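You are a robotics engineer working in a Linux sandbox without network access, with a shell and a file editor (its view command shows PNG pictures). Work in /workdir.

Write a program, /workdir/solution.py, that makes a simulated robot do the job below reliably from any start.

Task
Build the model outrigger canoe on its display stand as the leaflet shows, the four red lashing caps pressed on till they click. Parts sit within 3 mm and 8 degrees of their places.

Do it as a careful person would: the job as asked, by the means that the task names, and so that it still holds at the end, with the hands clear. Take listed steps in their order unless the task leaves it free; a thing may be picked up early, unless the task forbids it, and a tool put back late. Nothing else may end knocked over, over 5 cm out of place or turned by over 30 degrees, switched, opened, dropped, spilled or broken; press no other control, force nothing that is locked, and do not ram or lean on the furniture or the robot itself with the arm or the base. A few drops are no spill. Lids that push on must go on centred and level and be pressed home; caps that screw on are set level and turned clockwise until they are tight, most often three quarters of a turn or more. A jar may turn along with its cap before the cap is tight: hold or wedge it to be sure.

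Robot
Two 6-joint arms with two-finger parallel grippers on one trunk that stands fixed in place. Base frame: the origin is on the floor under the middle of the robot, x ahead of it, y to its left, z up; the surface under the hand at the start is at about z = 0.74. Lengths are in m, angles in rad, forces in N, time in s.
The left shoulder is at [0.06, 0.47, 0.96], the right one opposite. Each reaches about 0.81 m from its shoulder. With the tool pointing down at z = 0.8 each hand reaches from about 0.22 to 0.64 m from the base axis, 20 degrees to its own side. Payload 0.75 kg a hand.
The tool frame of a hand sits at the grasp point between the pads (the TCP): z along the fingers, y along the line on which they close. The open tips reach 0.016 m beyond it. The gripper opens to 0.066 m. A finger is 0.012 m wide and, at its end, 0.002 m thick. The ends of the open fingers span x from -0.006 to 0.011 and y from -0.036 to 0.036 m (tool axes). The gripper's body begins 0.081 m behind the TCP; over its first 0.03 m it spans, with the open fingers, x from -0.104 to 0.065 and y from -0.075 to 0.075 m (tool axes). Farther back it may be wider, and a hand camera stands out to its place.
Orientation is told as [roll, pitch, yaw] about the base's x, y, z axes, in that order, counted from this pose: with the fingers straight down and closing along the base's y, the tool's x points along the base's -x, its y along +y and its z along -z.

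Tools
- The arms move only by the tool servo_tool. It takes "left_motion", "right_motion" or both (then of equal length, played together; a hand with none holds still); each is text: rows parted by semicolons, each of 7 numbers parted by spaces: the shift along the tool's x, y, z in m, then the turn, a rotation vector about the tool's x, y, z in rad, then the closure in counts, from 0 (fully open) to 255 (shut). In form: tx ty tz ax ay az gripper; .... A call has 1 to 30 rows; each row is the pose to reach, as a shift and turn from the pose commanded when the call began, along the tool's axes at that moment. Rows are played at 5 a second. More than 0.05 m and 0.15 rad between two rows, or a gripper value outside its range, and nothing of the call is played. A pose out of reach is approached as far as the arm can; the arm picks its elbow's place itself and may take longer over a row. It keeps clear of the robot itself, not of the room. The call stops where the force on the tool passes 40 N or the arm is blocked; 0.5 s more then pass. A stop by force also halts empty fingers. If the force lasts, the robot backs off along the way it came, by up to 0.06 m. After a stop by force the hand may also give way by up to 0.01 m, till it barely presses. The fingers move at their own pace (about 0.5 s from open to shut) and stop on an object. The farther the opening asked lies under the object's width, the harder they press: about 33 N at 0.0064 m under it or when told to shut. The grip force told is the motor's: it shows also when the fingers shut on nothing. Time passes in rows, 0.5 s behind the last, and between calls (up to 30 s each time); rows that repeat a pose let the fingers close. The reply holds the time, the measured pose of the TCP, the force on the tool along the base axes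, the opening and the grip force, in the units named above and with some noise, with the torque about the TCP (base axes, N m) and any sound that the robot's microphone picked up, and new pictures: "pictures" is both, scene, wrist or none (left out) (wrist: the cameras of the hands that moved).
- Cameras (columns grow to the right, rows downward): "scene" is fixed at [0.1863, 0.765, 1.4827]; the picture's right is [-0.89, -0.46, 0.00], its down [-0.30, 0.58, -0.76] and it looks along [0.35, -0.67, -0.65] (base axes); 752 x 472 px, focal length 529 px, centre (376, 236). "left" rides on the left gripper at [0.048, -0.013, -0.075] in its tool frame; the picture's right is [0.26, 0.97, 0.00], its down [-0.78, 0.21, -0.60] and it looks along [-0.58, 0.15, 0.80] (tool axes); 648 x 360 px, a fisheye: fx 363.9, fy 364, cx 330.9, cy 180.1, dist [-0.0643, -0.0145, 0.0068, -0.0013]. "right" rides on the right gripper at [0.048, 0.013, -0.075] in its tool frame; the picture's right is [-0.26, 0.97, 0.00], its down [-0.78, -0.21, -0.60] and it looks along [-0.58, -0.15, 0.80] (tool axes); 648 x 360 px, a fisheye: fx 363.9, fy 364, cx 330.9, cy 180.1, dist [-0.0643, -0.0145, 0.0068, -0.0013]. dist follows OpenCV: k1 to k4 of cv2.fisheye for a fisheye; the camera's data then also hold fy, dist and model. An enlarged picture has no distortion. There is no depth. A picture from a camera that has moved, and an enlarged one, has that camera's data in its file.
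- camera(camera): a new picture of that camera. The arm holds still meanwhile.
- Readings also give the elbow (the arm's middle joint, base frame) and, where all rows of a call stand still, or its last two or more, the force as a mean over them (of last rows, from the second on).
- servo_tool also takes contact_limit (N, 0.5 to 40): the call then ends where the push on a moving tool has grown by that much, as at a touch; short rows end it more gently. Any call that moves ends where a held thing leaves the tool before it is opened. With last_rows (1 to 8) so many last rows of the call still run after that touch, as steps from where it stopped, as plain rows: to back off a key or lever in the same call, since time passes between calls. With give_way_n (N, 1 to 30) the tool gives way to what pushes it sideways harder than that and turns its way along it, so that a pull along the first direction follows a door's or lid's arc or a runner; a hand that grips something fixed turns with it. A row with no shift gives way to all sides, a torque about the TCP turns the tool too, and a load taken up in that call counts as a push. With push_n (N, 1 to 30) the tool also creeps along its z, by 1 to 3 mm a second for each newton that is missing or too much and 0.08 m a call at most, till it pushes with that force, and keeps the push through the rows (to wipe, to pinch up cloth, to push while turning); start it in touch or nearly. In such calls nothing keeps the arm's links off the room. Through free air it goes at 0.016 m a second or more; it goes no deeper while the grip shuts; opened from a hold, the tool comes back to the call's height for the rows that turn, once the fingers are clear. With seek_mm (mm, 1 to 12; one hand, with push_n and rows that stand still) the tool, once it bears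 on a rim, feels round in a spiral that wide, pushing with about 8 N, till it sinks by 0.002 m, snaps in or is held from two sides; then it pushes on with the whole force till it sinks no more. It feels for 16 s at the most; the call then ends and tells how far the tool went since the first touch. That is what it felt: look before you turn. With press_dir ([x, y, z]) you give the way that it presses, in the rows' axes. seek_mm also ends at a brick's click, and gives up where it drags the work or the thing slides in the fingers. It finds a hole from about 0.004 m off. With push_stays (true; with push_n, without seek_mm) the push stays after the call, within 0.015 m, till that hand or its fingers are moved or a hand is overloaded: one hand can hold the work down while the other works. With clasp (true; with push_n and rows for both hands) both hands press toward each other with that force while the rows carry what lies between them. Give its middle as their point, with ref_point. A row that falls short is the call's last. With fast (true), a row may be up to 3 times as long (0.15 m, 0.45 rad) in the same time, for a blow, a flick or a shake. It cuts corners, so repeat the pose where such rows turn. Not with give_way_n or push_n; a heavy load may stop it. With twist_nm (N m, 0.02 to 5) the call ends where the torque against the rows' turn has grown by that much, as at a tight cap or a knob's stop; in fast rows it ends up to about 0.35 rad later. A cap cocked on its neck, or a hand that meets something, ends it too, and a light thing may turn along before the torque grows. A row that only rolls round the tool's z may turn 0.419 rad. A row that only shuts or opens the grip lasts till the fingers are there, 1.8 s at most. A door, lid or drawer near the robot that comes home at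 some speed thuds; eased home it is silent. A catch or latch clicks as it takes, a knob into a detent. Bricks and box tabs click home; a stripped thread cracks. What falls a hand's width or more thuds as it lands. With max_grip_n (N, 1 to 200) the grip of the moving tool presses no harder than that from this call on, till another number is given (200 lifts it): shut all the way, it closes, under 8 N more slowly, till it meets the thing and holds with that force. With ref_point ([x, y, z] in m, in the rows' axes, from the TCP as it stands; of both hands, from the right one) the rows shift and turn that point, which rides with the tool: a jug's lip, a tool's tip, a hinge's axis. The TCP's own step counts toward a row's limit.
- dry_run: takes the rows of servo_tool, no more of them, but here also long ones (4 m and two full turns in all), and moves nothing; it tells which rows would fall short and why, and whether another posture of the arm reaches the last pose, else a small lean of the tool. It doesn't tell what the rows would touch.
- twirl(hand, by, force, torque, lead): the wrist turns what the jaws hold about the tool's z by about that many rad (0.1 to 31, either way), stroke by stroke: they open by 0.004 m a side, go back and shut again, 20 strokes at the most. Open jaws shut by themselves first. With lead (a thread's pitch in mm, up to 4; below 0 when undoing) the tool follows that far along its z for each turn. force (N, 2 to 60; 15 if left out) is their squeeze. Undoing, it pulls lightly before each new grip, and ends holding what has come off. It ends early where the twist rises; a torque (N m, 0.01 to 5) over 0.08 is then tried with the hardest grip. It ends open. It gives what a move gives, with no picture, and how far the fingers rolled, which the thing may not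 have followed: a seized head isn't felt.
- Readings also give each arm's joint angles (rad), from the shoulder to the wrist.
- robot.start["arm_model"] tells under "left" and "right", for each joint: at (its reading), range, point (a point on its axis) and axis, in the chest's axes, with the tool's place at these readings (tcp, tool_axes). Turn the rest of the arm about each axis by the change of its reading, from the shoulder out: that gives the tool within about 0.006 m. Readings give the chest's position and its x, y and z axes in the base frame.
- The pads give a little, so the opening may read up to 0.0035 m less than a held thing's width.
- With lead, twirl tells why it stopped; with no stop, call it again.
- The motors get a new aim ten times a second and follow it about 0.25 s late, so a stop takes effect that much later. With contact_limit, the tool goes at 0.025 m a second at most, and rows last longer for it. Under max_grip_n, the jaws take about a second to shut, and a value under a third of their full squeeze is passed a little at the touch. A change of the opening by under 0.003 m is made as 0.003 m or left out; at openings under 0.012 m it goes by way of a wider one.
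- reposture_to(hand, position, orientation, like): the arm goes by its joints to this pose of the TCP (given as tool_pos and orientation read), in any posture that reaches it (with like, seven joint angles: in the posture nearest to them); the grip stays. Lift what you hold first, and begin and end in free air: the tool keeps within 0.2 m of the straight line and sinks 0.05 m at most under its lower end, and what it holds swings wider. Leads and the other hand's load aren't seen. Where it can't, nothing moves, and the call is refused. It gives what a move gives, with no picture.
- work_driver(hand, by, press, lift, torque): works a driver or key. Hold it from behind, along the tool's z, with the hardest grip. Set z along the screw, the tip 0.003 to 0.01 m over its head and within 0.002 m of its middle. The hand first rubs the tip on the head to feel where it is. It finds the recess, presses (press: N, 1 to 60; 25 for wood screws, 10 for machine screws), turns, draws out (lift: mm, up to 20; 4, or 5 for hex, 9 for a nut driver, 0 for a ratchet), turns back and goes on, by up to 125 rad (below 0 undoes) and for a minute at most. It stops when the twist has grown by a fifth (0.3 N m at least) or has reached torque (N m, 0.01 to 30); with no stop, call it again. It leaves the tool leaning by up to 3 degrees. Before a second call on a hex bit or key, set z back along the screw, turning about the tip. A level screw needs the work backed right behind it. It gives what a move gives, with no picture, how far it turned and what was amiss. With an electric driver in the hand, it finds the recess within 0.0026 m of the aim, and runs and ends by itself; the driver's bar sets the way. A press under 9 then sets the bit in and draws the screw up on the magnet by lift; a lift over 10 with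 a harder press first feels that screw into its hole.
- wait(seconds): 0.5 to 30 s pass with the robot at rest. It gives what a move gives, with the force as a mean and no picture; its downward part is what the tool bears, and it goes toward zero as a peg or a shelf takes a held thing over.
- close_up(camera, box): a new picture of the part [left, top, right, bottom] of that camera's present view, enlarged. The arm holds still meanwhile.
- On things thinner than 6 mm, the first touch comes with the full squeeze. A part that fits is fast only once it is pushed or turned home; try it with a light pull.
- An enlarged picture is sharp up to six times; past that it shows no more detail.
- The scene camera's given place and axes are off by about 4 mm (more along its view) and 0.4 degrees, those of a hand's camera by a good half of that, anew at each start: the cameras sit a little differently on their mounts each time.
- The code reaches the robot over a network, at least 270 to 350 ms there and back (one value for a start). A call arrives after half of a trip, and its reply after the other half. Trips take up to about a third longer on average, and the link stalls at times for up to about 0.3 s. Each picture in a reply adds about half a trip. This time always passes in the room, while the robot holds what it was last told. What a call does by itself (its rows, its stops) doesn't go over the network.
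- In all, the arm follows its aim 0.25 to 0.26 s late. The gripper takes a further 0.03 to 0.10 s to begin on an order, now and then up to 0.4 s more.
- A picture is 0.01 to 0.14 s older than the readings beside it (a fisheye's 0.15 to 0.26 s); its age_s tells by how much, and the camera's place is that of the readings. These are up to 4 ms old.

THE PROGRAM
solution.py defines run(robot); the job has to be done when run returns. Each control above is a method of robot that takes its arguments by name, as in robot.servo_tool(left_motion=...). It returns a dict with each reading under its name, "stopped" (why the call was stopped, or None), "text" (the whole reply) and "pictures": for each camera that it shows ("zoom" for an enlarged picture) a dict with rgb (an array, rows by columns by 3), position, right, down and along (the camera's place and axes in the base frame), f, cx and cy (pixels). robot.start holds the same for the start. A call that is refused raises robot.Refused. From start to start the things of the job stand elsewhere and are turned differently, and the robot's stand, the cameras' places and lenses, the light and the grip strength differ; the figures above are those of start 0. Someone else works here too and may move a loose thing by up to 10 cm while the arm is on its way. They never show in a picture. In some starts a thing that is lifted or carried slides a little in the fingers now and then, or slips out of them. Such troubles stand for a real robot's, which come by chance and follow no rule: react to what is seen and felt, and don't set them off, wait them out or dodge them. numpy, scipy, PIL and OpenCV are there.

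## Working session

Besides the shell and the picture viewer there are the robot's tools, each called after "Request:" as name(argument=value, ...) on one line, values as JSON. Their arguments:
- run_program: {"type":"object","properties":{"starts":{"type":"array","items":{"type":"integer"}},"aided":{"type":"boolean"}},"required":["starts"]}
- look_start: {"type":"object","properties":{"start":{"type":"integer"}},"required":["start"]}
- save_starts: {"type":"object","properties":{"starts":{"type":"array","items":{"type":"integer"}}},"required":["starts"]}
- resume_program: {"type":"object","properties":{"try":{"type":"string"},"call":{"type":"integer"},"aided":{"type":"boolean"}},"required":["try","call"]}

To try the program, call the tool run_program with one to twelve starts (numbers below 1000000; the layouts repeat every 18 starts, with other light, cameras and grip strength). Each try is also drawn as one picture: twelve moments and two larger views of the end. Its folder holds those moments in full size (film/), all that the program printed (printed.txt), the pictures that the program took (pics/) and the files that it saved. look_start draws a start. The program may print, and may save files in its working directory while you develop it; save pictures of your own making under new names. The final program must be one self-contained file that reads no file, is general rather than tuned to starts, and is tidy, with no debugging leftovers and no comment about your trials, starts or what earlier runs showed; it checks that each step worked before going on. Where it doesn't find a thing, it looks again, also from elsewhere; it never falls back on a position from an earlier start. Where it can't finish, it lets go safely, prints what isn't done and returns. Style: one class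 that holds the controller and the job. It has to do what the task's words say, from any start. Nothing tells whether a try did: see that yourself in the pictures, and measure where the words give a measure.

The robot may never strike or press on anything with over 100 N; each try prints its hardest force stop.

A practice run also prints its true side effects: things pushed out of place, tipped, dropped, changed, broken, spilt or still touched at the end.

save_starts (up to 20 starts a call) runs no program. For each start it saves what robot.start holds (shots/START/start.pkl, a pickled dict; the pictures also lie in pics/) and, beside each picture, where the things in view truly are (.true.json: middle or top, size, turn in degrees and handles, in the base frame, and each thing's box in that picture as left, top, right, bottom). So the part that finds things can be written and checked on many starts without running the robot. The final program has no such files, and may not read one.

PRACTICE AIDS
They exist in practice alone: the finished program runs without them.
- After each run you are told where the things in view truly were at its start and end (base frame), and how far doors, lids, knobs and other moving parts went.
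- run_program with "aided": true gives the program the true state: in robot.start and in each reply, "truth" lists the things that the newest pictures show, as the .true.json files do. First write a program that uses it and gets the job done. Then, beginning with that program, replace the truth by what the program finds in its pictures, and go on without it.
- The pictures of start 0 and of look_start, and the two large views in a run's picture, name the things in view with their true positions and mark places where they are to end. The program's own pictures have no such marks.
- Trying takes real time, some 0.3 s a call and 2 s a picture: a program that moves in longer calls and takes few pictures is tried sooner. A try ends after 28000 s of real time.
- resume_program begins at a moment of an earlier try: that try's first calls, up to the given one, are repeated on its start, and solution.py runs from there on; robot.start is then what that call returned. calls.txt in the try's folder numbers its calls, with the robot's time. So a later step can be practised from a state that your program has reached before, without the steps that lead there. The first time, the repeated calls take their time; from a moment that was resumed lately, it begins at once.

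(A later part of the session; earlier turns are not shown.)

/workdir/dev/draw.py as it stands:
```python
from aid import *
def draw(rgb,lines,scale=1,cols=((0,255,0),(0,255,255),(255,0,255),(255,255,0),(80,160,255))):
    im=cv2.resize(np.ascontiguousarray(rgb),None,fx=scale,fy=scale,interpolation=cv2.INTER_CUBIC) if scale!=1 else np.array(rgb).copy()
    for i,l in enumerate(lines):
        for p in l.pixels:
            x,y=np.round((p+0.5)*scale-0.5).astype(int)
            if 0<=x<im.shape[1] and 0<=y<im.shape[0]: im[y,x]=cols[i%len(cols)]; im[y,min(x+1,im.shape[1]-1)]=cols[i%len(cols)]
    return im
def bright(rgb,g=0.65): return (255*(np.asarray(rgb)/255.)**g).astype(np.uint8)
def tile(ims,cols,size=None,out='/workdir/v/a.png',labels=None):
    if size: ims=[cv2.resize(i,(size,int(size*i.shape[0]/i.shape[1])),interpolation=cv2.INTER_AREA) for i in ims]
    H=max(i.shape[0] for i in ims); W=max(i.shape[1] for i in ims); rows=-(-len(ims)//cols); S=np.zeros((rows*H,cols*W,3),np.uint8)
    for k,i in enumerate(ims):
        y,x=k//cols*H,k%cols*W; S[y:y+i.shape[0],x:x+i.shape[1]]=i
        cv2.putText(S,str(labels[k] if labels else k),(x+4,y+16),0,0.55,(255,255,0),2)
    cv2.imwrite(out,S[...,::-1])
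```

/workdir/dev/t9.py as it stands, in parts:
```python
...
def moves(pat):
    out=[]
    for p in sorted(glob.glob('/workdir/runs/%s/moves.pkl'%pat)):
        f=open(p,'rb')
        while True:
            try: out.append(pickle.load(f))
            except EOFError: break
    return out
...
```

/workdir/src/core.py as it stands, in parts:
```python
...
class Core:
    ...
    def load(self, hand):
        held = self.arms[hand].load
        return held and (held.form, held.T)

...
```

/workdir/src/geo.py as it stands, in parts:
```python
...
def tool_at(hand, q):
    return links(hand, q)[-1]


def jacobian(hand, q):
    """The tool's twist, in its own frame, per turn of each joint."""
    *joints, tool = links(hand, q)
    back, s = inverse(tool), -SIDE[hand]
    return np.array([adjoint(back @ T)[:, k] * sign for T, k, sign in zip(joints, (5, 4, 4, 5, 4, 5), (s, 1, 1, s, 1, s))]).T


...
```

```bash
cd /workdir/runs; cut -c1-170 036_start12/log.txt | sed -n '/MISSING/,$p' | head -90
```

```text
[121 309s] MISSING ['rail', 'prow']
[121 309s] ----- 1 float
[121 309s] plan 0.32 right [0. 0. 9.] [ 0.407  0.    -0.914] None
[123 316s]   sighted float [0.813]
[125 319s]   sighted float [0.798 0.775 0.836]
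[127 323s] grip float right 19.5 20.6
[132 330s]   insp [0.73 0.63] [0.34 0.7 ] rel [ 3.3 -0.8 28.3  2.3  3.2 -0.3]
[134 330s]   REGAIN float [0.706 0.737] [  1.409  -0.561   2.687  47.858 -53.153  18.003]
[136 330s]   insp [0.73 0.6 ] [0.61 0.7 ] rel [ 1.2 -1.5 26.6 -1.   0.1 -0.3]
[140 338s]   insp [0.74 0.56] [0.63 0.65] rel [ 0.4 -0.1 15.1 -0.4 -0.   0. ]
[141 341s]   trimmed 1 [-1.  -0.   0.  -0.1 -0.1 -0.2] 2.0
[142 342s]   down 8.5 [ 1.5  0.5  7.  -0.1 -0.3  0.1] [-0.8, -2.0, 3.3]
[143 343s]   down 4.5 [ 0.7 -1.5  2.5  0.  -0.2  0. ] [5.6, 4.2, 4.2]
[144 344s]   down 0.5 [ 0.3 -0.4 -0.5  0.1  0.   0.1] [-5.1, -4.5, 5.2]
[146 344s]   insp [0.76 0.53] [0.68 0.68] rel [-0.3 -0.   1.   0.6  0.2  0.2]
[150 349s]   insp [0.74 0.57] [0.65 0.68] rel [-0.3 -0.   0.5  0.  -0.   0.2]
[150 349s] ----- 2 hull
[150 349s] plan 2.08 right [ 0.  0. 25.] [ 0.588  0.    -0.809] None
[153 360s]   sighted hull [0.793]
[155 363s]   sighted hull [0.791 0.752 0.807]
[157 367s] grip hull right 46.9 45.5
[162 379s]   insp [0.76 0.67] [0.8  0.66] rel [ 1.1  0.6 22.  -1.3 -0.1  0. ]
   !! 163 servo_tool {'stopped in row 4 (right hand)': 'the force on the tool passed its limit at 40 N (the readings are from after the stop); the commanded pose is now t
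[163 383s] SETBACK the right hand was stopped: stopped in row 4 (right hand): the force on the tool passed its limit at 40 N (the readings are from after the stop); the c
[163 383s] plan 1.45 right [ 0.  0. 25.] [ 0.588  0.    -0.809] None
   !! 164 servo_tool {'stopped in row 2 (right hand)': 'the force on the tool passed its limit at 40 N (the readings are from after the stop); the commanded pose is now t
[164 385s] SETBACK the right hand was stopped: stopped in row 2 (right hand): the force on the tool passed its limit at 40 N (the readings are from after the stop); the c
[164 385s] plan 1.45 right [ 0.  0. 25.] [ 0.588  0.    -0.809] None
   !! 165 servo_tool {'stopped in row 2 (right hand)': 'the force on the tool passed its limit at 40 N (the readings are from after the stop); the commanded pose is now t
[165 386s] SETBACK the right hand was stopped: stopped in row 2 (right hand): the force on the tool passed its limit at 40 N (the readings are from after the stop); the c
[165 386s] plan 1.45 right [ 0.  0. 25.] [ 0.588  0.    -0.809] None
[169 389s]   insp [0.76 0.72] [0.78 0.67] rel [ 2.9 -1.3 21.  -0.4 -0.8  0.3]
   !! 170 servo_tool {'stopped in row 1 (right hand)': 'the force on the tool passed its limit at 40 N (the readings are from after the stop); the commanded pose is now t
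[170 392s] SETBACK the right hand was stopped: stopped in row 1 (right hand): the force on the tool passed its limit at 40 N (the readings are from after the stop); the c
[170 392s] plan 1.45 right [ 0.  0. 25.] [ 0.588  0.    -0.809] None
   !! 171 servo_tool {'stopped in row 2 (right hand)': 'the force on the tool passed its limit at 40 N (the readings are from after the stop); the commanded pose is now t
[171 394s] SETBACK the right hand was stopped: stopped in row 2 (right hand): the force on the tool passed its limit at 40 N (the readings are from after the stop); the c
[171 394s] plan 1.45 right [ 0.  0. 25.] [ 0.588  0.    -0.809] None
   !! 172 servo_tool {'stopped in row 2 (right hand)': 'the force on the tool passed its limit at 40 N (the readings are from after the stop); the commanded pose is now t
[172 396s] SETBACK the right hand was stopped: stopped in row 2 (right hand): the force on the tool passed its limit at 40 N (the readings are from after the stop); the c
[172 396s] plan 1.45 right [ 0.  0. 25.] [ 0.588  0.    -0.809] None
   !! 173 servo_tool {'stopped in row 2 (right hand)': 'the force on the tool passed its limit at 40 N (the readings are from after the stop); the commanded pose is now t
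[173 397s] SETBACK the right hand was stopped: stopped in row 2 (right hand): the force on the tool passed its limit at 40 N (the readings are from after the stop); the c
[173 397s] Traceback (most recent call last):
  File "/workdir/dev/exp6.py", line 13, in run
    try: go()
         ~~^^
  File "/workdir/src/job.py", line 165, in build
    self.carry_on()
    ~~~~~~~~~~~~~^^
  File "/workdir/src/job.py", line 172, in carry_on
    self.persist(self.install, step)
    ~~~~~~~~~~~~^^^^^^^^^^^^^^^^^^^^
  File "/workdir/src/job.py", line 159, in persist
    raise last
  File "/workdir/src/job.py", line 155, in persist
    return action(*arguments)
  File "/workdir/src/job.py", line 119, in install
    self.present(step, hand)
    ~~~~~~~~~~~~^^^^^^^^^^^^
  File "/workdir/src/fit.py", line 69, in present
    self.carry(hand, shifted(self.goal(step), Z * (step.depth + 0.02)))
    ~~~~~~~~~~^^^^^^^^^^^^^^^^^^^^^^^^^^^^^^^^^^^^^^^^^^^^^^^^^^^^^^^^^
  File "/workdir/src/hands.py", line 331, in carry
    self.travel(hand, T)
    ~~~~~~~~~~~^^^^^^^^^
  File "/workdir/src/core.py", line 422, in travel
    self.play(hand, path, speed)
    ~~~~~~~~~^^^^^^^^^^^^^^^^^^^
  File "/workdir/src/core.py", line 394, in play
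    self.send(hand, [tool_at(hand, q) for q in aims], **options)
    ~~~~~~~~~^^^^^^^^^^^^^^^^^^^^^^^^^^^^^^^^^^^^^^^^^^^^^^^^^^^
  File "/workdir/dev/devkit.py", line 19, in send
    try: super().send(hand,aims,**k)
         ~~~~~~~~~~~~^^^^^^^^^^^^^^^
  File "/workdir/src/core.py", line 385, in send
    raise Setback("the %s hand was stopped: %s" % (hand, self.reading["stopped"] or "out of reach"))
core.Setback: the right hand was stopped: stopped in row 2 (right hand): the force on the tool passed its limit at 40 N (the readings are from after the stop); the comman
```

```bash
cd /workdir/dev; export OMP_NUM_THREADS=1 OPENBLAS_NUM_THREADS=1; cat > f1.py <<'EOF'
from aid import *
import glob
rows=[]
for f in glob.glob('/workdir/runs/036*/moves.pkl'):
    fh=open(f,'rb')
    while True:
        try: m=pickle.load(fh)
        except EOFError: break
        q=m['q']; T=tool_at(m['hand'],q); J=jacobian(m['hand'],q); A=np.zeros((6,6)); A[:3,:3]=A[3:,3:]=T[:3,:3]; J=A@J
        tau=J.T@np.r_[m['F'],m['T']]
        G=np.linalg.inv(J.T)[:3]
        rows.append((f[14:25],m['n'],m['hand'],q,tau,norm(m['F']),G,q-m['aims'][-1]))
taus=np.array([r[4] for r in rows]); print('tau pct',np.percentile(taus,[2,10,50,90,98],axis=0))
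fr=np.array([0.2,3.0,1.5,0.05,0.2,0.05])
for r in sorted(rows,key=lambda r:-r[5])[:25]: print(r[0],r[1],r[2],r[3],r[4].round(1),round(r[5]),norm(r[6],axis=0).round(1))
q3=np.array([r[3][2] for r in rows]); F=np.array([r[5] for r in rows])
for a in np.arange(0.3,2,0.1):
    k=(q3>=a)&(q3<a+0.1)
    if k.any(): print(round(a,1),k.sum(),np.percentile(F[k],[50,90,100]).round())
EOF
python f1.py
```

```text
tau pct [[-2.835 -8.192 -7.474 -0.739 -6.53  -0.098]
 [-1.59  -3.006 -5.405 -0.415 -4.097 -0.059]
 [-0.039 -0.11  -0.938 -0.004 -0.141  0.001]
 [ 1.261  3.277  5.41   0.365  4.261  0.057]
 [ 2.468  4.934  6.724  0.688  5.777  0.095]]
036_start4/ 447 left [0.726 1.126 0.649 0.204 1.311 2.344] [-2.1 -2.4 -7.5 -0.1 -7.4  0. ] 40 [ 1.7  7.5 14.7  0.4  7.5  2.3]
036_start4/ 473 left [0.721 1.161 0.583 0.214 1.356 2.344] [-2.1 -3.3 -7.5 -0.  -7.3 -0. ] 39 [ 1.7  8.7 17.2  0.4  8.7  2.5]
036_start4/ 455 left [0.729 1.117 0.669 0.191 1.286 2.346] [-2.2 -2.9 -7.7 -0.2 -7.2  0. ] 39 [ 1.7  7.2 14.1  0.4  7.2  2.2]
036_start4/ 451 left [0.73  1.105 0.681 0.193 1.289 2.344] [-1.7 -2.6 -7.6  0.1 -7.2  0. ] 39 [ 1.7  7.  13.8  0.4  7.   2.2]
036_start4/ 431 left [0.729 1.099 0.701 0.2   1.271 2.335] [-2.2 -3.1 -7.8 -0.3 -7.  -0. ] 38 [ 1.7  6.8 13.2  0.4  6.8  2.2]
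036_start4/ 429 left [0.729 1.103 0.694 0.199 1.276 2.341] [-1.6 -2.6 -7.5  0.  -6.9  0. ] 38 [ 1.7  6.9 13.4  0.4  6.9  2.2]
036_start4/ 430 left [0.73  1.095 0.711 0.198 1.263 2.343] [-2.1 -2.2 -7.3 -0.1 -6.8  0.1] 37 [ 1.7  6.7 13.   0.4  6.7  2.2]
036_start4/ 445 left [0.724 1.114 0.673 0.206 1.297 2.337] [-2.3 -3.  -7.5 -0.1 -7.   0. ] 37 [ 1.7  7.1 14.   0.4  7.1  2.3]
036_start4/ 394 left [0.731 1.075 0.746 0.196 1.245 2.339] [-2.5 -2.4 -7.4 -0.2 -6.7  0. ] 37 [ 1.7  6.3 12.2  0.4  6.3  2.2]
036_start4/ 404 left [0.726 1.08  0.688 0.213 1.319 2.336] [-1.4 -2.2 -7.1 -0.  -6.8  0. ] 37 [ 1.7  6.9 13.6  0.4  6.9  2.3]
036_start10 572 right [ 1.283  1.136  0.556 -0.555  1.24  -1.846] [ 3.6 -2.  -5.8  0.  -6.6  0. ] 37 [ 1.7  9.3 18.5  1.7  8.1  5.5]
036_start4/ 416 left [0.728 1.082 0.735 0.206 1.255 2.333] [-1.5 -2.5 -7.5  0.1 -6.8 -0. ] 37 [ 1.7  6.4 12.4  0.4  6.4  2.2]
036_start4/ 454 left [0.729 1.113 0.677 0.193 1.28  2.343] [-1.  -2.7 -7.3  0.2 -6.8  0. ] 36 [ 1.7  7.1 13.9  0.4  7.1  2.2]
036_start0/ 133 left [0.518 1.08  0.75  0.64  1.098 1.886] [-3.6  1.2 -4.7 -0.2 -6.  -0. ] 36 [ 1.7  6.2 12.1  2.   5.2  4.5]
036_start4/ 417 left [0.728 1.087 0.725 0.204 1.259 2.338] [-1.9 -2.6 -7.4 -0.1 -6.7 -0. ] 36 [ 1.7  6.5 12.7  0.4  6.5  2.2]
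036_start4/ 392 left [0.731 1.066 0.766 0.196 1.229 2.335] [-2.  -2.9 -7.8 -0.1 -6.6 -0. ] 36 [ 1.7  6.1 11.8  0.5  6.1  2.2]
036_start10 675 left [ 0.728  0.616  1.389  0.05   1.128 -2.364] [  0.1 -18.  -13.3   0.1  -2.5  -0. ] 36 [2.  3.5 5.9 0.1 3.6 2. ]
036_start4/ 356 left [0.73  1.048 0.787 0.2   1.232 2.33 ] [-2.  -2.  -7.3 -0.  -6.5  0.1] 36 [ 1.7  5.9 11.4  0.4  5.9  2.1]
036_start4/ 379 left [0.728 1.062 0.771 0.203 1.237 2.33 ] [-1.4 -2.5 -7.5  0.1 -6.5  0. ] 36 [ 1.7  6.  11.7  0.4  6.   2.2]
036_start4/ 380 left [0.728 1.072 0.752 0.203 1.251 2.331] [-1.3 -2.7 -7.5  0.2 -6.5  0. ] 35 [ 1.7  6.2 12.1  0.4  6.2  2.2]
036_start4/ 381 left [0.729 1.067 0.762 0.203 1.241 2.331] [-1.6 -2.8 -7.6  0.1 -6.6  0. ] 35 [ 1.7  6.1 11.9  0.4  6.1  2.2]
036_start4/ 376 left [0.729 1.064 0.75  0.2   1.264 2.336] [-1.6 -2.6 -7.4 -0.1 -6.5 -0. ] 35 [ 1.7  6.2 12.1  0.4  6.2  2.2]
036_start4/ 415 left [0.728 1.089 0.721 0.205 1.26  2.336] [ 0.3  1.8  6.7 -0.5  6.3 -0. ] 35 [ 1.7  6.5 12.8  0.5  6.5  2.2]
036_start4/ 393 left [0.731 1.067 0.763 0.194 1.231 2.335] [-0.8 -2.2 -7.   0.2 -6.3  0. ] 34 [ 1.7  6.1 11.8  0.4  6.1  2.1]
036_start4/ 289 left [0.723 1.024 0.845 0.234 1.223 2.289] [-1.9 -2.1 -7.3 -0.1 -6.3 -0. ] 34 [ 1.7  5.4 10.4  0.5  5.4  2.2]
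0.5 25 [22. 34. 39.]
0.6 35 [27. 37. 40.]
0.7 92 [19. 35. 38.]
0.8 95 [16. 31. 34.]
0.9 135 [15. 27. 33.]
1.0 94 [19. 29. 31.]
1.1 27 [19. 23. 25.]
1.2 55 [17. 22. 24.]
1.3 102 [13. 21. 36.]
1.4 24 [13. 19. 25.]
1.5 44 [15. 18. 20.]
1.6 20 [15. 17. 18.]
1.7 10 [14. 16. 17.]
1.8 14 [13. 15. 16.]
1.9 14 [12. 15. 18.]
```

```bash
cd /workdir/runs; cut -c1-150 036_start10/log.txt | sed -n '/MISSING/,$p' | grep -v -e "  down" -e sighted -e "  try" -e confirm -e known| awk 'length>0' | head -150
```

```text
[78 138s] MISSING []
[78 138s] ----- 1 float
[78 138s] plan 0.21 left [0. 0. 9.] [ 0.208  0.    -0.978] None
[86 153s] grip float left 19.6 20.6
[91 163s]   insp [0.7  0.35] [0.69 0.33] rel [-1.3 -1.4 30.2  0.6 -0.1 -0.1]
[91 163s] SETBACK the stand is not where it was
[92 171s] search [523.  47. 748.]
[94 180s] search [464.  97. 748.]
[96 185s] search [470. -31. 748.]
[99 195s] search [558. 163. 748.]
[100 195s]   weak tiki [0.498 0.027 1.   ]
[101 199s] search [636. -28. 748.]
[103 204s] search [361. 150. 748.]
[106 209s] search [ 473. -106.  748.]
[108 213s] search [ 339. -247.  748.]
[110 218s] search [ 658. -394.  748.]
[112 222s] search [ 358. -469.  748.]
[114 230s] search [329. 409. 748.]
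[115 230s]   weak stern [0.642 0.628 0.781]
[115 230s]   weak prow [0.332 0.569 1.   ]
[116 235s] search [392. 322. 748.]
[117 235s]   weak paddle [0.551 0.847 0.719]
[117 235s]   weak drum [0.616 0.696 0.75 ]
[118 244s] search [ 548. -550.  748.]
[120 254s] search [508. 294. 748.]
[122 260s] search [479. -41. 748.]
[124 264s] search [ 426. -194.  748.]
[126 270s] search [298.  25. 748.]
[128 276s] search [ 470. -441.  748.]
[130 280s] search [ 567. -175.  748.]
[132 288s] search [395. 369. 748.]
[133 288s] SETBACK the stand is lost
[135 299s] search [523.  47. 748.]
[137 306s] search [454.  97. 748.]
[139 312s] search [523. 159. 748.]
[140 312s]   weak tiki [0.527 0.038 1.   ]
[141 317s] search [ 467. -100.  748.]
[143 322s] search [692.  47. 748.]
[145 330s] search [467. 244. 748.]
[148 339s] search [ 651. -222.  748.]
[150 343s] search [ 358. -469.  748.]
[152 348s] search [ 658. -494.  748.]
[154 352s] search [ 326. -175.  748.]
[156 358s] search [467. -28. 748.]
[158 365s] search [317. 391. 748.]
[161 370s] search [470. 434. 748.]
[163 378s] search [289.  34. 748.]
[165 383s] search [473. 131. 748.]
[167 390s] search [ 479. -369.  748.]
[170 402s] search [395. 328. 748.]
[171 402s]   weak prow [0.688 0.461 1.   ]
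[171 402s]   weak tiki [0.536 0.684 1.   ]
[173 411s] search [ 545. -166.  748.]
[175 416s] search [304. 128. 748.]
[176 416s] SETBACK the stand is lost
[177 421s] search [523.  47. 748.]
[179 426s] search [448.  50. 748.]
[180 426s]   weak tiki [0.49  0.715 0.703]
[181 433s] search [495. 144. 748.]
[182 433s]   weak small_sail [ 0.781 -0.     1.   ]
[182 433s]   weak tiki [0.556 0.08  1.   ]
[183 436s] search [554. 166. 748.]
[185 442s] search [617.   3. 748.]
[187 447s] search [445. -97. 748.]
[189 451s] search [ 651. -222.  748.]
[191 456s] search [ 658. -469.  748.]
[193 460s] search [ 358. -469.  748.]
[195 467s] search [323. 397. 748.]
[198 476s] search [ 320. -144.  748.]
[200 481s] search [ 564. -553.  748.]
[202 485s] search [ 529. -281.  748.]
[203 485s]   weak seat [0.794 0.417 0.703]
[204 490s] search [367. 153. 748.]
[205 490s]   weak prow [0.688 0.503 0.75 ]
[206 494s] search [567. 213. 748.]
[208 501s] search [364. 331. 748.]
[209 501s]   weak large_sail [0.685 0.519 0.875]
[210 505s] search [476. 428. 748.]
[212 512s] search [ 286. -400.  748.]
[214 517s] search [311.  34. 748.]
[215 517s]   weak prow [0.503 0.507 1.   ]
[216 525s] search [501. 313. 748.]
[218 525s] SETBACK the stand is lost
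[220 536s] search [523.  47. 748.]
[222 543s] search [501. 125. 748.]
[224 551s] search [570. 153. 748.]
[225 551s]   weak tiki [0.525 0.489 1.   ]
[226 556s] search [526. -87. 748.]
[228 562s] search [395. 178. 748.]
[230 568s] search [ 336. -153.  748.]
[231 568s]   weak seat [0.781 0.312 0.797]
[232 572s] search [ 658. -394.  748.]
[234 578s] search [ 358. -469.  748.]
[236 586s] search [526. 253. 748.]
[238 591s] search [295. 444. 748.]
[239 591s]   weak paddle [ 0.562 -0.074  1.   ]
[239 591s]   weak prow [0.   0.04 1.  ]
[239 591s]   weak drum [0.436 0.18  1.   ]
[241 602s] search [ 508. -437.  748.]
[243 605s] search [ 708. -212.  748.]
[245 610s] search [483. -50. 748.]
[247 616s] search [308.  97. 748.]
[250 627s] search [601. 188. 748.]
[252 632s] search [289. -16. 748.]
[254 638s] search [354. 331. 748.]
[259 646s] search [ 442. -184.  748.]
[261 651s] search [ 595. -162.  748.]
[263 656s] search [ 308. -397.  748.]
[264 656s] SETBACK the stand is lost
[265 661s] search [523.  47. 748.]
[267 668s] search [473. 106. 748.]
[268 668s]   weak tiki [0.58  0.632 0.703]
[269 668s] plan 0.09 left [0. 0. 9.] [ 0.208  0.    -0.978] None
[273 675s]   insp [0.72 0.36] [0.64 0.72] rel [ 0.2  0.8 32.8  0.  -1.   0.4]
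[277 679s]   insp [0.75 0.52] [0.62 0.67] rel [-1.2 -0.3 30.5 -0.4 -0.3 -0.8]
[281 684s]   insp [0.72 0.46] [0.57 0.7 ] rel [-0.9 -0.7 14.9 -0.4  0.2 -0. ]
[284 690s]   trimmed 3 [ 0.6 -0.8  0.   0.  -0.2  0. ] 1.6
[288 696s]   wiggle 1 [ 0.9 -0.4  6.6  0.1 -0.2 -0.2] [13.9, -11.4, -4.8]
[289 699s]   wiggle 1.8 [ 1.8 -0.9  4.6  0.1 -0.4 -0.1] [15.7, -13.4, -6.7]
[290 702s]   wiggle 2.6 [ 1.7 -0.9  4.3  0.1 -0.3 -0.1] [14.9, -13.9, -6.4]
[293 708s]   wiggle 1 [ 1.4 -1.   1.3  0.2 -0.2 -0.2] [9.4, -6.8, -6.7]
[294 710s]   wiggle 1.8 [ 1.8 -0.6  1.4  0.2 -0.4 -0.5] [14.5, -13.0, -5.0]
[295 714s]   wiggle 2.6 [ 1.6  0.7  1.2  0.1 -0.3 -0.1] [15.6, -11.7, -4.2]
[297 714s]   insp [0.71 0.5 ] [0.55 0.68] rel [ 1.1 -1.2  1.6 -0.9 -1.8  0.2]
[302 723s]   wiggle 1 [ 1.6 -0.3  1.3  0.  -0.1 -0.3] [12.6, -11.5, -5.0]
[303 726s]   wiggle 1.8 [ 1.4 -0.2  1.4  0.1 -0.2 -0.1] [14.0, -12.6, -5.4]
[304 729s]   wiggle 2.6 [ 1.5  0.9  1.3  0.2 -0.4 -0. ] [15.2, -12.0, -7.1]
[308 732s]   insp [0.73 0.58] [0.63 0.69] rel [-0.3 -1.2 -0.7 -0.7 -0.1 -0.1]
[308 732s] ----- 2 hull
[308 732s] plan 0.74 left [ 0.  0. 25.] [-0.407  0.    -0.914] None
[315 749s] grip hull left 46.7 45.5
[321 766s]   insp [0.75 0.47] [0.81 0.62] rel [-6.4 -0.7 20.4 -0.6  1.2 -0. ]
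[325 770s]   insp [0.76 0.62] [0.8  0.59] rel [-2.8 -3.1  7.7 -0.6  0.6 -0.2]
[333 784s]   trimmed 6 [-2.2 -1.2  0.  -0.2  0.1 -0.4] 5.3
[338 791s]   wiggle 1 [-0.8 -0.4  0.5 -0.1 -0.1  0.1] [19.7, -10.6, -7.2]
[341 792s]   insp [0.74 0.68] [0.8  0.61] rel [-0.1 -0.  -2.4 -0.1  0.2 -0. ]
[345 797s]   insp [0.77 0.59] [0.77 0.58] rel [ 0.3 -0.4 -2.  -0.2  0.1 -0.1]
[345 797s] drag 2.81 -> inf
[345 797s] park cap
[345 797s] plan 0.00 right [ 0.  0. 10.] [ 0.  0. -1.] None
[351 811s] grip cap right 13.7 15.6
[359 824s] drag 2.83 -> 2.86
[359 824s] park tiki
[359 824s] plan 0.04 left [ 0.  0. 35.] [-0.147 -0.147 -0.978] None
[367 842s] grip tiki left 19.2 21.6
[376 862s] drag 2.83 -> 0.11
[384 878s] grip stand left 37.2 37.0
[389 890s] drag 1.15 -> 0.00
[395 900s] grip stand left 37.2 37.0
[400 910s] ----- 3 seat
```

```bash
cd /workdir/dev; export OMP_NUM_THREADS=1 OPENBLAS_NUM_THREADS=1; python devkit.py 036_start4 "[137,138,141,142,156,157,190,191]" 4 480; cut -c1-150 ../runs/036_start4/log.txt | tail -42 | head -24
```

```text
[469 788s]   down 8.5 [-0.5 -1.  10.7 -0.7 -0.2 -0.1] [0.1, -0.9, 3.8]
[470 790s]   down 4.5 [-0.4  0.5  4.4 -0.   0.  -0. ] [6.0, -4.5, 5.3]
[471 791s]   down 0.5 [-0.1  0.7  3.   0.1  0.1 -0. ] [-18.3, 16.3, 7.8]
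[472 792s]   down -3.0 [ 0.7  1.2  2.2  0.3 -0.3  0. ] [8.4, -5.3, 11.7]
[473 795s]   wiggle 1 [ 0.6  1.1  2.3  0.3 -0.3  0.1] [29.6, -24.7, -5.7]
   !! 474 servo_tool {'stopped in row 8 (left hand)': 'the force on the tool passed its limit at 40 N (the readings are from after the stop); the comm
[474 797s] SETBACK the left hand was stopped: stopped in row 8 (left hand): the force on the tool passed its limit at 40 N (the readings are from afte
[474 797s] plan 0.56 left [0. 0. 9.] [ 0.208  0.    -0.978] None
[474 797s] SETBACK no place to put the float down
[474 797s] plan 0.56 left [0. 0. 9.] [ 0.208  0.    -0.978] None
[474 797s] SETBACK no place to put the float down
[474 797s] plan 0.56 left [0. 0. 9.] [ 0.208  0.    -0.978] None
[474 797s] SETBACK no place to put the float down
[474 797s] plan 0.56 left [0. 0. 9.] [ 0.208  0.    -0.978] None
[474 797s] SETBACK no place to put the float down
[474 797s] Traceback (most recent call last):
  File "/workdir/dev/exp6.py", line 13, in run
    try: go()
         ~~^^
  File "/workdir/src/job.py", line 165, in build
    self.carry_on()
    ~~~~~~~~~~~~~^^
  File "/workdir/src/job.py", line 172, in carry_on
    self.persist(self.install, step)
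```

View /workdir/v/a.png

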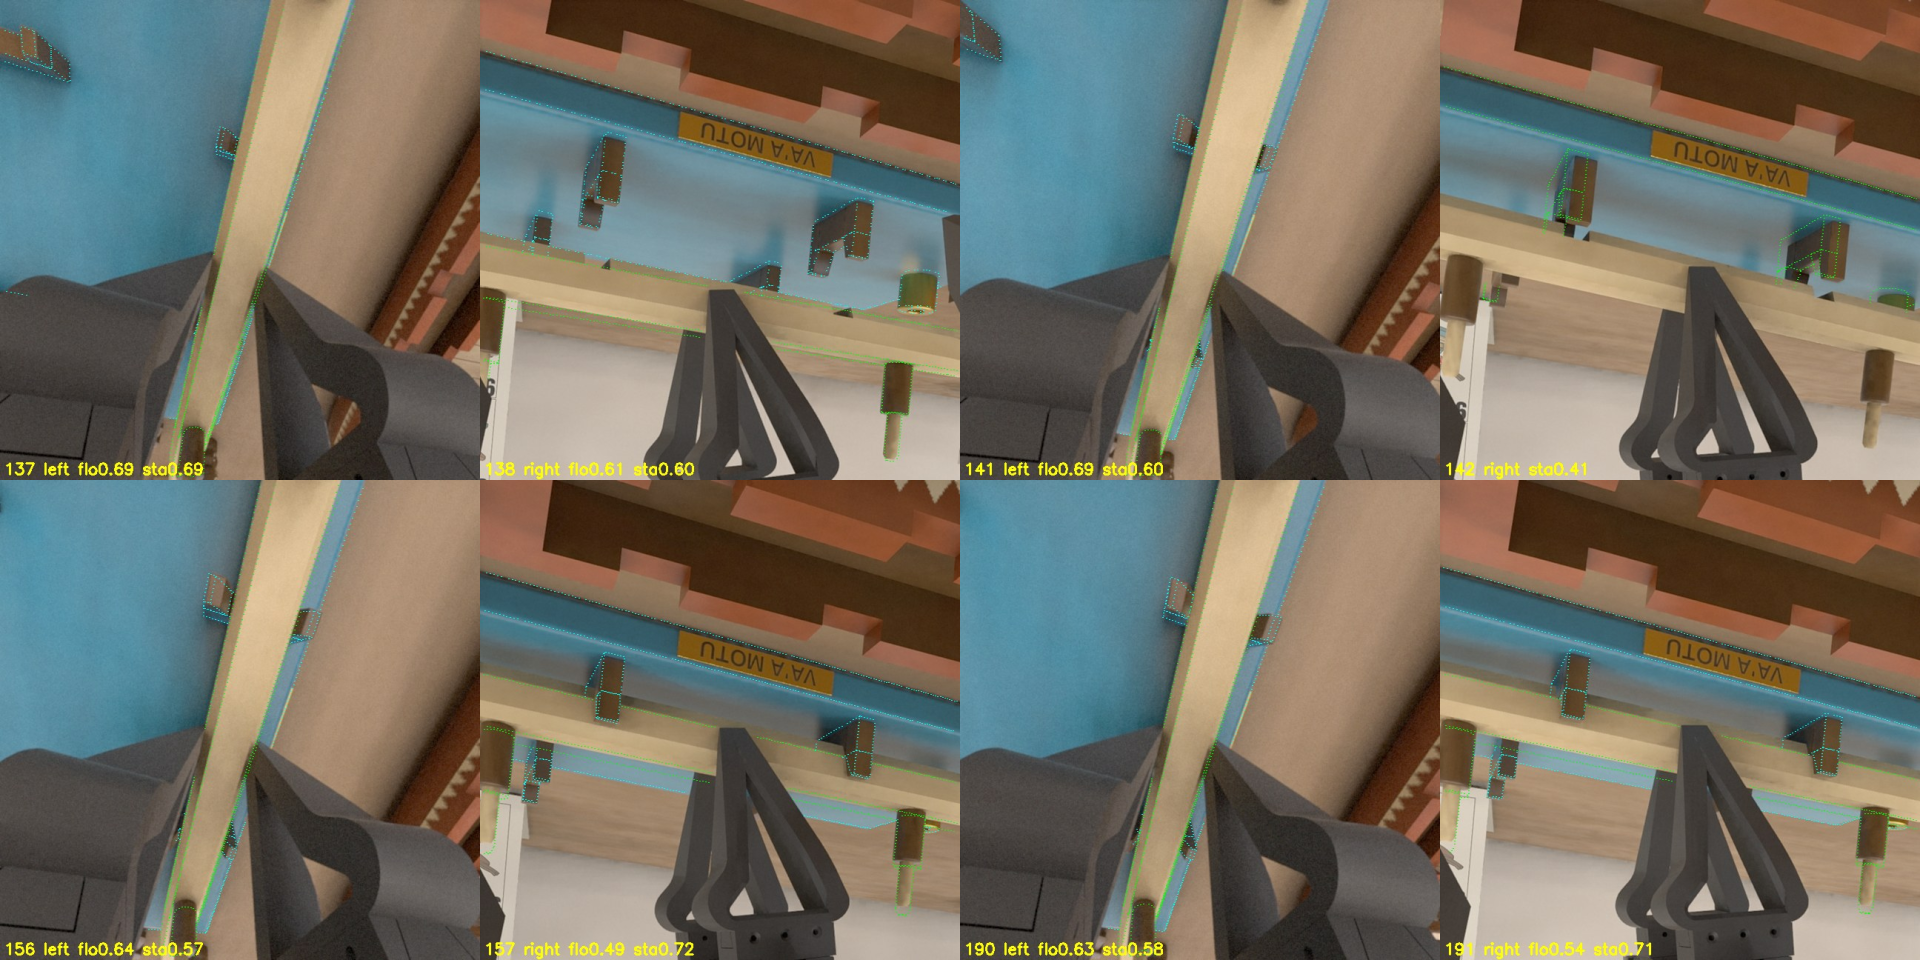

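```bash
cd /workdir/dev; export OMP_NUM_THREADS=1 OPENBLAS_NUM_THREADS=1; python - <<'EOF'
import cv2,numpy as np
ims=[cv2.resize(cv2.imread('/workdir/runs/036_start4/o/%04d.jpg'%n)[150:620],None,fx=1.45,fy=1.45,interpolation=cv2.INTER_CUBIC) for n in(138,191)]
cv2.imwrite('/workdir/v/a.png',np.hstack(ims))
EOF
ls ../runs/036_start4/pics | head -5; ls ../runs/036_start4/pics | wc -l; du -sh ../runs; df -h /workdir | tail -1
```

```text
000_left.json
000_left.png
000_right.json
000_right.png
000_scene.json
384
1.9G	../runs
/dev/vda        252G  3.7G   78G   5% /
```

View /workdir/v/a.png

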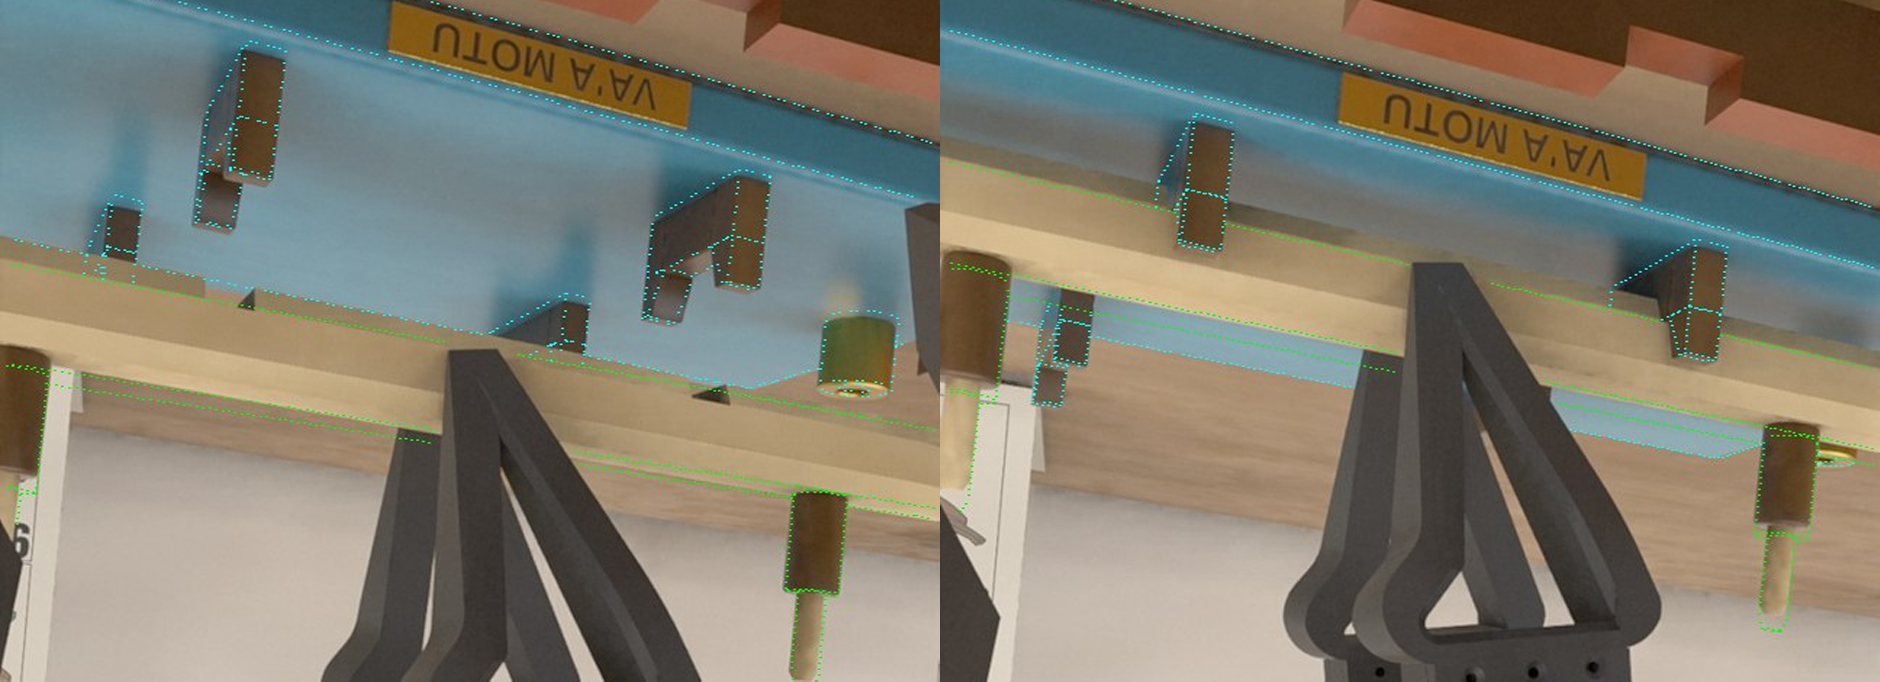

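```bash
cd /workdir/runs; cut -c1-130 036_start10/log.txt | sed -n '/----- 3 seat/,$p' | grep -v -e "  down" -e sighted -e "  try" -e confirm -e known| awk 'length>0' | head -120
```

```text
[400 910s] ----- 3 seat
[400 910s] plan 0.58 right [ 0.   0.  16.5] [ 0.407  0.    -0.914] None
[407 923s] grip seat right 50.9 51.8
[413 941s]   insp [0.76 0.75] [0.63 0.76] rel [-1.7 -0.4 32.3  0.7 -0.6  0.2]
[417 945s]   insp [0.7  0.74] [0.63 0.73] rel [ 0.7 -1.6 16.5 -0.3 -0.5 -0.1]
[424 957s]   trimmed 6 [ 0.6  1.7  0.   0.7 -0.  -0.3] 6.2
[428 964s]   wiggle 1 [-0.7 -0.3  2.9 -0.1  0.1 -0.1] [12.5, 11.9, -4.7]
[431 965s]   insp [0.74 0.76] [0.69 0.79] rel [ 0.4 -0.4  0.4 -0.2 -1.   0.2]
[435 971s]   insp [0.79 0.77] [0.7  0.73] rel [ 0.4  0.6 -0.3  0.1 -1.1 -0.1]
[435 971s] ----- 4 seat
[435 971s] plan 1.06 right [ 0.   0.  16.5] [ 0.588  0.    -0.809] None
[442 985s] grip seat right 50.9 51.8
[448 1001s]   insp [0.77 0.73] [0.64 0.67] rel [ 1.5  0.4 30.5  1.4  2.9  0.2]
[452 1006s]   insp [0.73 0.6 ] [0.58 0.82] rel [ 1.2 -1.2 15.  -0.5 -0.9  0.1]
[454 1011s]   trimmed 2 [-0.1  0.1  0.   0.5  0.  -0.3] 3.6
[458 1018s]   wiggle 1 [-0.1 -0.   0.1 -0.  -0.1  0.2] [19.8, 17.2, -7.5]
[461 1019s]   insp [0.76 0.69] [0.76 0.79] rel [-0.2  0.2 -0.  -0.  -1.6  0. ]
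[465 1024s]   insp [0.78 0.76] [0.71 0.83] rel [-0.1  0.3 -0.2  0.5 -1.1  0. ]
[465 1024s] ----- 5 seat
[465 1024s] plan 2.94 right [ 0.   0.  16.5] [-0.743  0.    -0.669] None
[474 1048s] grip seat right 50.9 51.8
[479 1056s]   insp [0.71 0.79] [0.64 0.64] rel [ 2.3  0.3 29.8  0.4  1.3 -0.3]
[483 1061s]   insp [0.69 0.75] [0.65 0.77] rel [ 0.5  0.7 17.2  0.4 -0.5  0.4]
[489 1072s]   trimmed 6 [-0.4  0.3  0.   0.4 -0.1 -0.4] 10.2
[494 1076s]   insp [0.68 0.69] [0.7 0.8] rel [-0.  -0.5  0.5 -0.2  0.3 -0.1]
[498 1081s]   insp [0.8  0.77] [0.71 0.82] rel [-0.2 -0.3  0.   0.2  1.9  0.4]
[498 1081s] ----- 6 boom
[498 1081s] plan 0.04 right [0. 0. 6.] [ 0.  0. -1.] None
[504 1096s] grip boom right 13.9 14.2
[510 1115s]   insp [0.76 0.81 0.67] [0.74 0.77 0.73] rel [ 1.1 -2.8 36.4 -1.  -0.8 -0.2]
[514 1119s]   insp [0.76 0.82 0.66] [0.74 0.79 0.74] rel [ 0.2 -0.7 21.7 -0.2  0.3  0.1]
[519 1127s]   trimmed 4 [ 0.1  0.3  0.   0.1 -0.8  0.1] 7.3
[521 1131s]   wiggle 1 [ 0.  -0.7 16.2 -0.   0.2 -0.3] [17.5, 19.4, -2.2]
[527 1136s]   insp [0.78 0.79 0.51] [0.77 0.76 0.67] rel [0.1 0.9 1.4 1.5 0.1 0.1]
[537 1148s]   insp [0.74 0.79 0.71] [0.75 0.77 0.74] rel [-0.4 -0.2  0.5  0.2 -0.2  0.1]
[537 1148s] ----- 7 boom
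[537 1148s] plan 4.34 right [ 0. 28.  6.] [ 0.    -0.208 -0.978] relay
[543 1166s] grip boom right 13.9 14.2
[551 1184s] plan 2.27 right [ 0. 28.  6.] [ 0.    -0.588 -0.809] None
[558 1198s] grip boom right 13.9 14.2
[565 1226s]   insp [0.67 0.81 0.69] [0.75 0.81 0.75] rel [ 0.7 -1.4 34.7 -0.4 -0.3  0.8]
[569 1230s]   insp [0.71 0.83 0.77] [0.73 0.81 0.76] rel [-1.4  0.1 21.5 -0.3  0.3 -0.2]
[570 1233s]   trimmed 1 [ 0.2  0.   0.   0.3 -0.5  0.6] 4.8
[578 1240s]   insp [0.76 0.81 0.43] [0.74 0.8  0.38] rel [-1.1  0.3 -0.6  1.8 -0.2 -0.6]
[582 1246s]   insp [0.79 0.82 0.72] [0.73 0.81 0.73] rel [ 0.5  0.1  0.3  0.2 -0.8  0.2]
[582 1246s] ----- 8 cap
[582 1246s] plan 0.41 right [ 0.  0. 10.] [ 0.208  0.    -0.978] None
[588 1260s] grip cap right 14.1 15.6
[593 1269s]   insp [0.56 0.78] [0.6 0.8] rel [ 2.4 -0.4 26.2 -0.8 -0.6 -0.1]
[597 1274s]   insp [0.55 0.8 ] [0.63 0.82] rel [ 0.6 -0.1 11.7  0.2 -0.3 -0.6]
[604 1285s]   trimmed 6 [-0.  -0.   0.   0.1  0.   0.3] 5.3
[608 1287s]   insp [0.65 0.8 ] [0.72 0.78] rel [ 0.5 -0.4 -0.4 -0.6 -0.   0. ]
[612 1292s]   insp [0.71 0.81] [0.79 0.8 ] rel [ 0.2  0.3 -0.3  0.5 -0.3  0.6]
[612 1292s] ----- 9 cap
[612 1292s] plan 1.99 right [ 0.  0. 10.] [ 0.743  0.    -0.669] None
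[620 1310s] grip cap right 13.7 15.6
[626 1329s]   insp [0.41 0.78] [0.69 0.77] rel [-2.7 -1.8 25.8  0.6  0.8  0.1]
[628 1329s]   REGAIN cap [0.837 0.528] [ -1.322   0.429  -0.859  29.265 122.636 -18.279]
[630 1329s]   insp [0.5  0.79] [0.81 0.76] rel [-2.2 -2.5 26.9 -4.2 -4.4 -0.4]
[634 1338s]   insp [0.45 0.78] [0.76 0.72] rel [ 0.8 -0.9 11.9 -0.3 -0.  -0.6]
[636 1338s]   REGAIN cap [0.788 0.48 ] [ 0.046  0.095 -0.036 -3.688  5.2   26.968]
[638 1338s]   insp [0.45 0.78] [0.75 0.75] rel [ 0.3 -1.2 11.7 -1.1  0.7 -1.4]
[639 1345s]   trimmed 1 [-0.1 -0.3  0.   0.4  0.   0.4] 3.1
[643 1348s]   insp [0.42 0.78] [0.79 0.71] rel [ 0.4 -0.3  1.4 -0.7 -1.8  0.6]
[645 1348s]   REGAIN cap [0.787 0.448] [  0.006  -0.055  -0.065  26.017 -11.228 -31.35 ]
[647 1348s]   insp [0.45 0.79] [0.78 0.75] rel [ 0.8 -0.1  1.4  0.8 -3.7  0.3]
[651 1357s]   insp [0.5 0.8] [0.82 0.77] rel [ 0.4  0.1 -0.1  0.3 -2.2  0.4]
[655 1373s] [0.816 0.789 0.482 0.201]
[659 1382s] [0.789 0.802 0.46  0.547]
[665 1391s]   press left 5 [-0.   0.1 -0.1] [-3.1, 2.6, 9.7]
[666 1393s]   press right 5 [ 0.7 -1.4 -1.2] [12.9, 12.3, 14.2]
[667 1394s]   press left 9 [-0.   0.1 -0.1] [-2.5, 0.8, 12.9]
[668 1396s]   press right 9 [ 0.1 -1.7 -1.2] [-6.2, -6.2, 11.7]
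[669 1397s]   press left 13 [-0.   0.3 -0.3] [-2.6, 2.5, 16.7]
[670 1399s]   press right 13 [-0.6 -1.8 -1.3] [-6.7, -7.3, 14.6]
[671 1400s]   press left 17 [-0.   0.3 -0.5] [3.8, -2.7, 21.3]
   !! 672 servo_tool {'heard': 'snap'}
[672 1402s]   press right 17 [-0.5 -1.8 -1.5] [15.2, 16.2, 24.2]
[673 1403s]   press left 21 [-0.3 -0.1 -1.5] [8.6, -7.6, 25.4]
[674 1405s]   press left 25 [-0.4 -0.  -1.6] [3.1, -2.2, 26.2]
[675 1406s]   press left 29 [-0.5 -0.  -1.7] [9.7, -9.1, 33.5]
   !! 676 servo_tool {'stopped in row 3 (left hand)': 'the force on the tool passed its limit at 40 N (the readings are from after
[676 1408s] the left hand was stopped: stopped in row 3 (left hand): the force on the tool passed its limit at 40 N (the readings 
[682 1417s] SETBACK a cap has not clicked
[685 1428s] [0.748 0.829 0.351 0.591]
[691 1435s] [0.797 0.753 0.242 0.499]
[698 1449s]   press left 5 [-0.3 -0.2 -0.2] [-9.0, 7.1, 1.4]
[699 1451s]   press right 5 [-0.3  2.  -0.3] [4.5, 3.8, -7.1]
[700 1452s]   press left 9 [-1.2  0.5 -3.2] [-1.9, 1.0, 4.0]
[701 1454s]   press left 13 [-1.1  0.5 -3.5] [8.2, -6.6, 11.9]
[702 1456s]   press right 13 [-3.2  0.1 -3.7] [10.5, 11.5, -1.1]
[703 1457s]   press left 17 [-1.4  1.  -3.7] [-1.1, 1.5, 11.4]
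[704 1458s]   press left 21 [-1.5  2.6 -4. ] [-1.7, 2.9, 14.9]
[705 1460s]   press left 25 [-1.5  4.6 -4.8] [1.9, 0.3, 20.4]
[711 1469s] SETBACK a cap has not clicked
[713 1472s] [0.778 0.828 0.417 0.581]
[720 1487s] [0.74  0.809 0.42  0.436]
[727 1502s]   press left 5 [-0.  -0.  -0.3] [-1.4, 1.8, 8.0]
[728 1503s]   press right 5 [0.6 2.6 2.3] [17.1, 18.9, -2.5]
[729 1504s]   press left 9 [-0.  -0.  -0.4] [-2.0, 1.4, 9.8]
[730 1506s]   press left 13 [-0.   0.1 -0.5] [-2.7, 1.9, 13.0]
[731 1507s]   press right 13 [-2.2  1.5 -0.1] [12.8, 13.4, 0.3]
[732 1509s]   press left 17 [-0.4  1.5 -1. ] [0.4, 1.1, 16.0]
[733 1510s]   press left 21 [-0.2  2.6 -1.7] [0.4, 1.2, 21.5]
[734 1512s]   press left 25 [-0.5  4.5 -2.6] [-1.1, 3.7, 24.5]
[735 1513s]   press left 29 [-0.6  4.6 -2.6] [-4.3, 6.5, 26.2]
[736 1515s]   press right 29 [ -9.3  -3.9 -12.3] [1.5, 1.3, 3.7]
[742 1524s] SETBACK a cap has not clicked
[742 1524s] Traceback (most recent call last):
  File "/workdir/dev/exp6.py", line 13, in run
         ~~^^
  File "/workdir/src/job.py", line 165, in build
    self.carry_on()
    ~~~~~~~~~~~~~^^
  File "/workdir/src/job.py", line 177, in carry_on
    self.persist(self.press, caps, tries=3)
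    ~~~~~~~~~~~~^^^^^^^^^^^^^^^^^^^^^^^^^^^
  File "/workdir/src/job.py", line 159, in persist
    raise last
  File "/workdir/src/job.py", line 155, in persist
```

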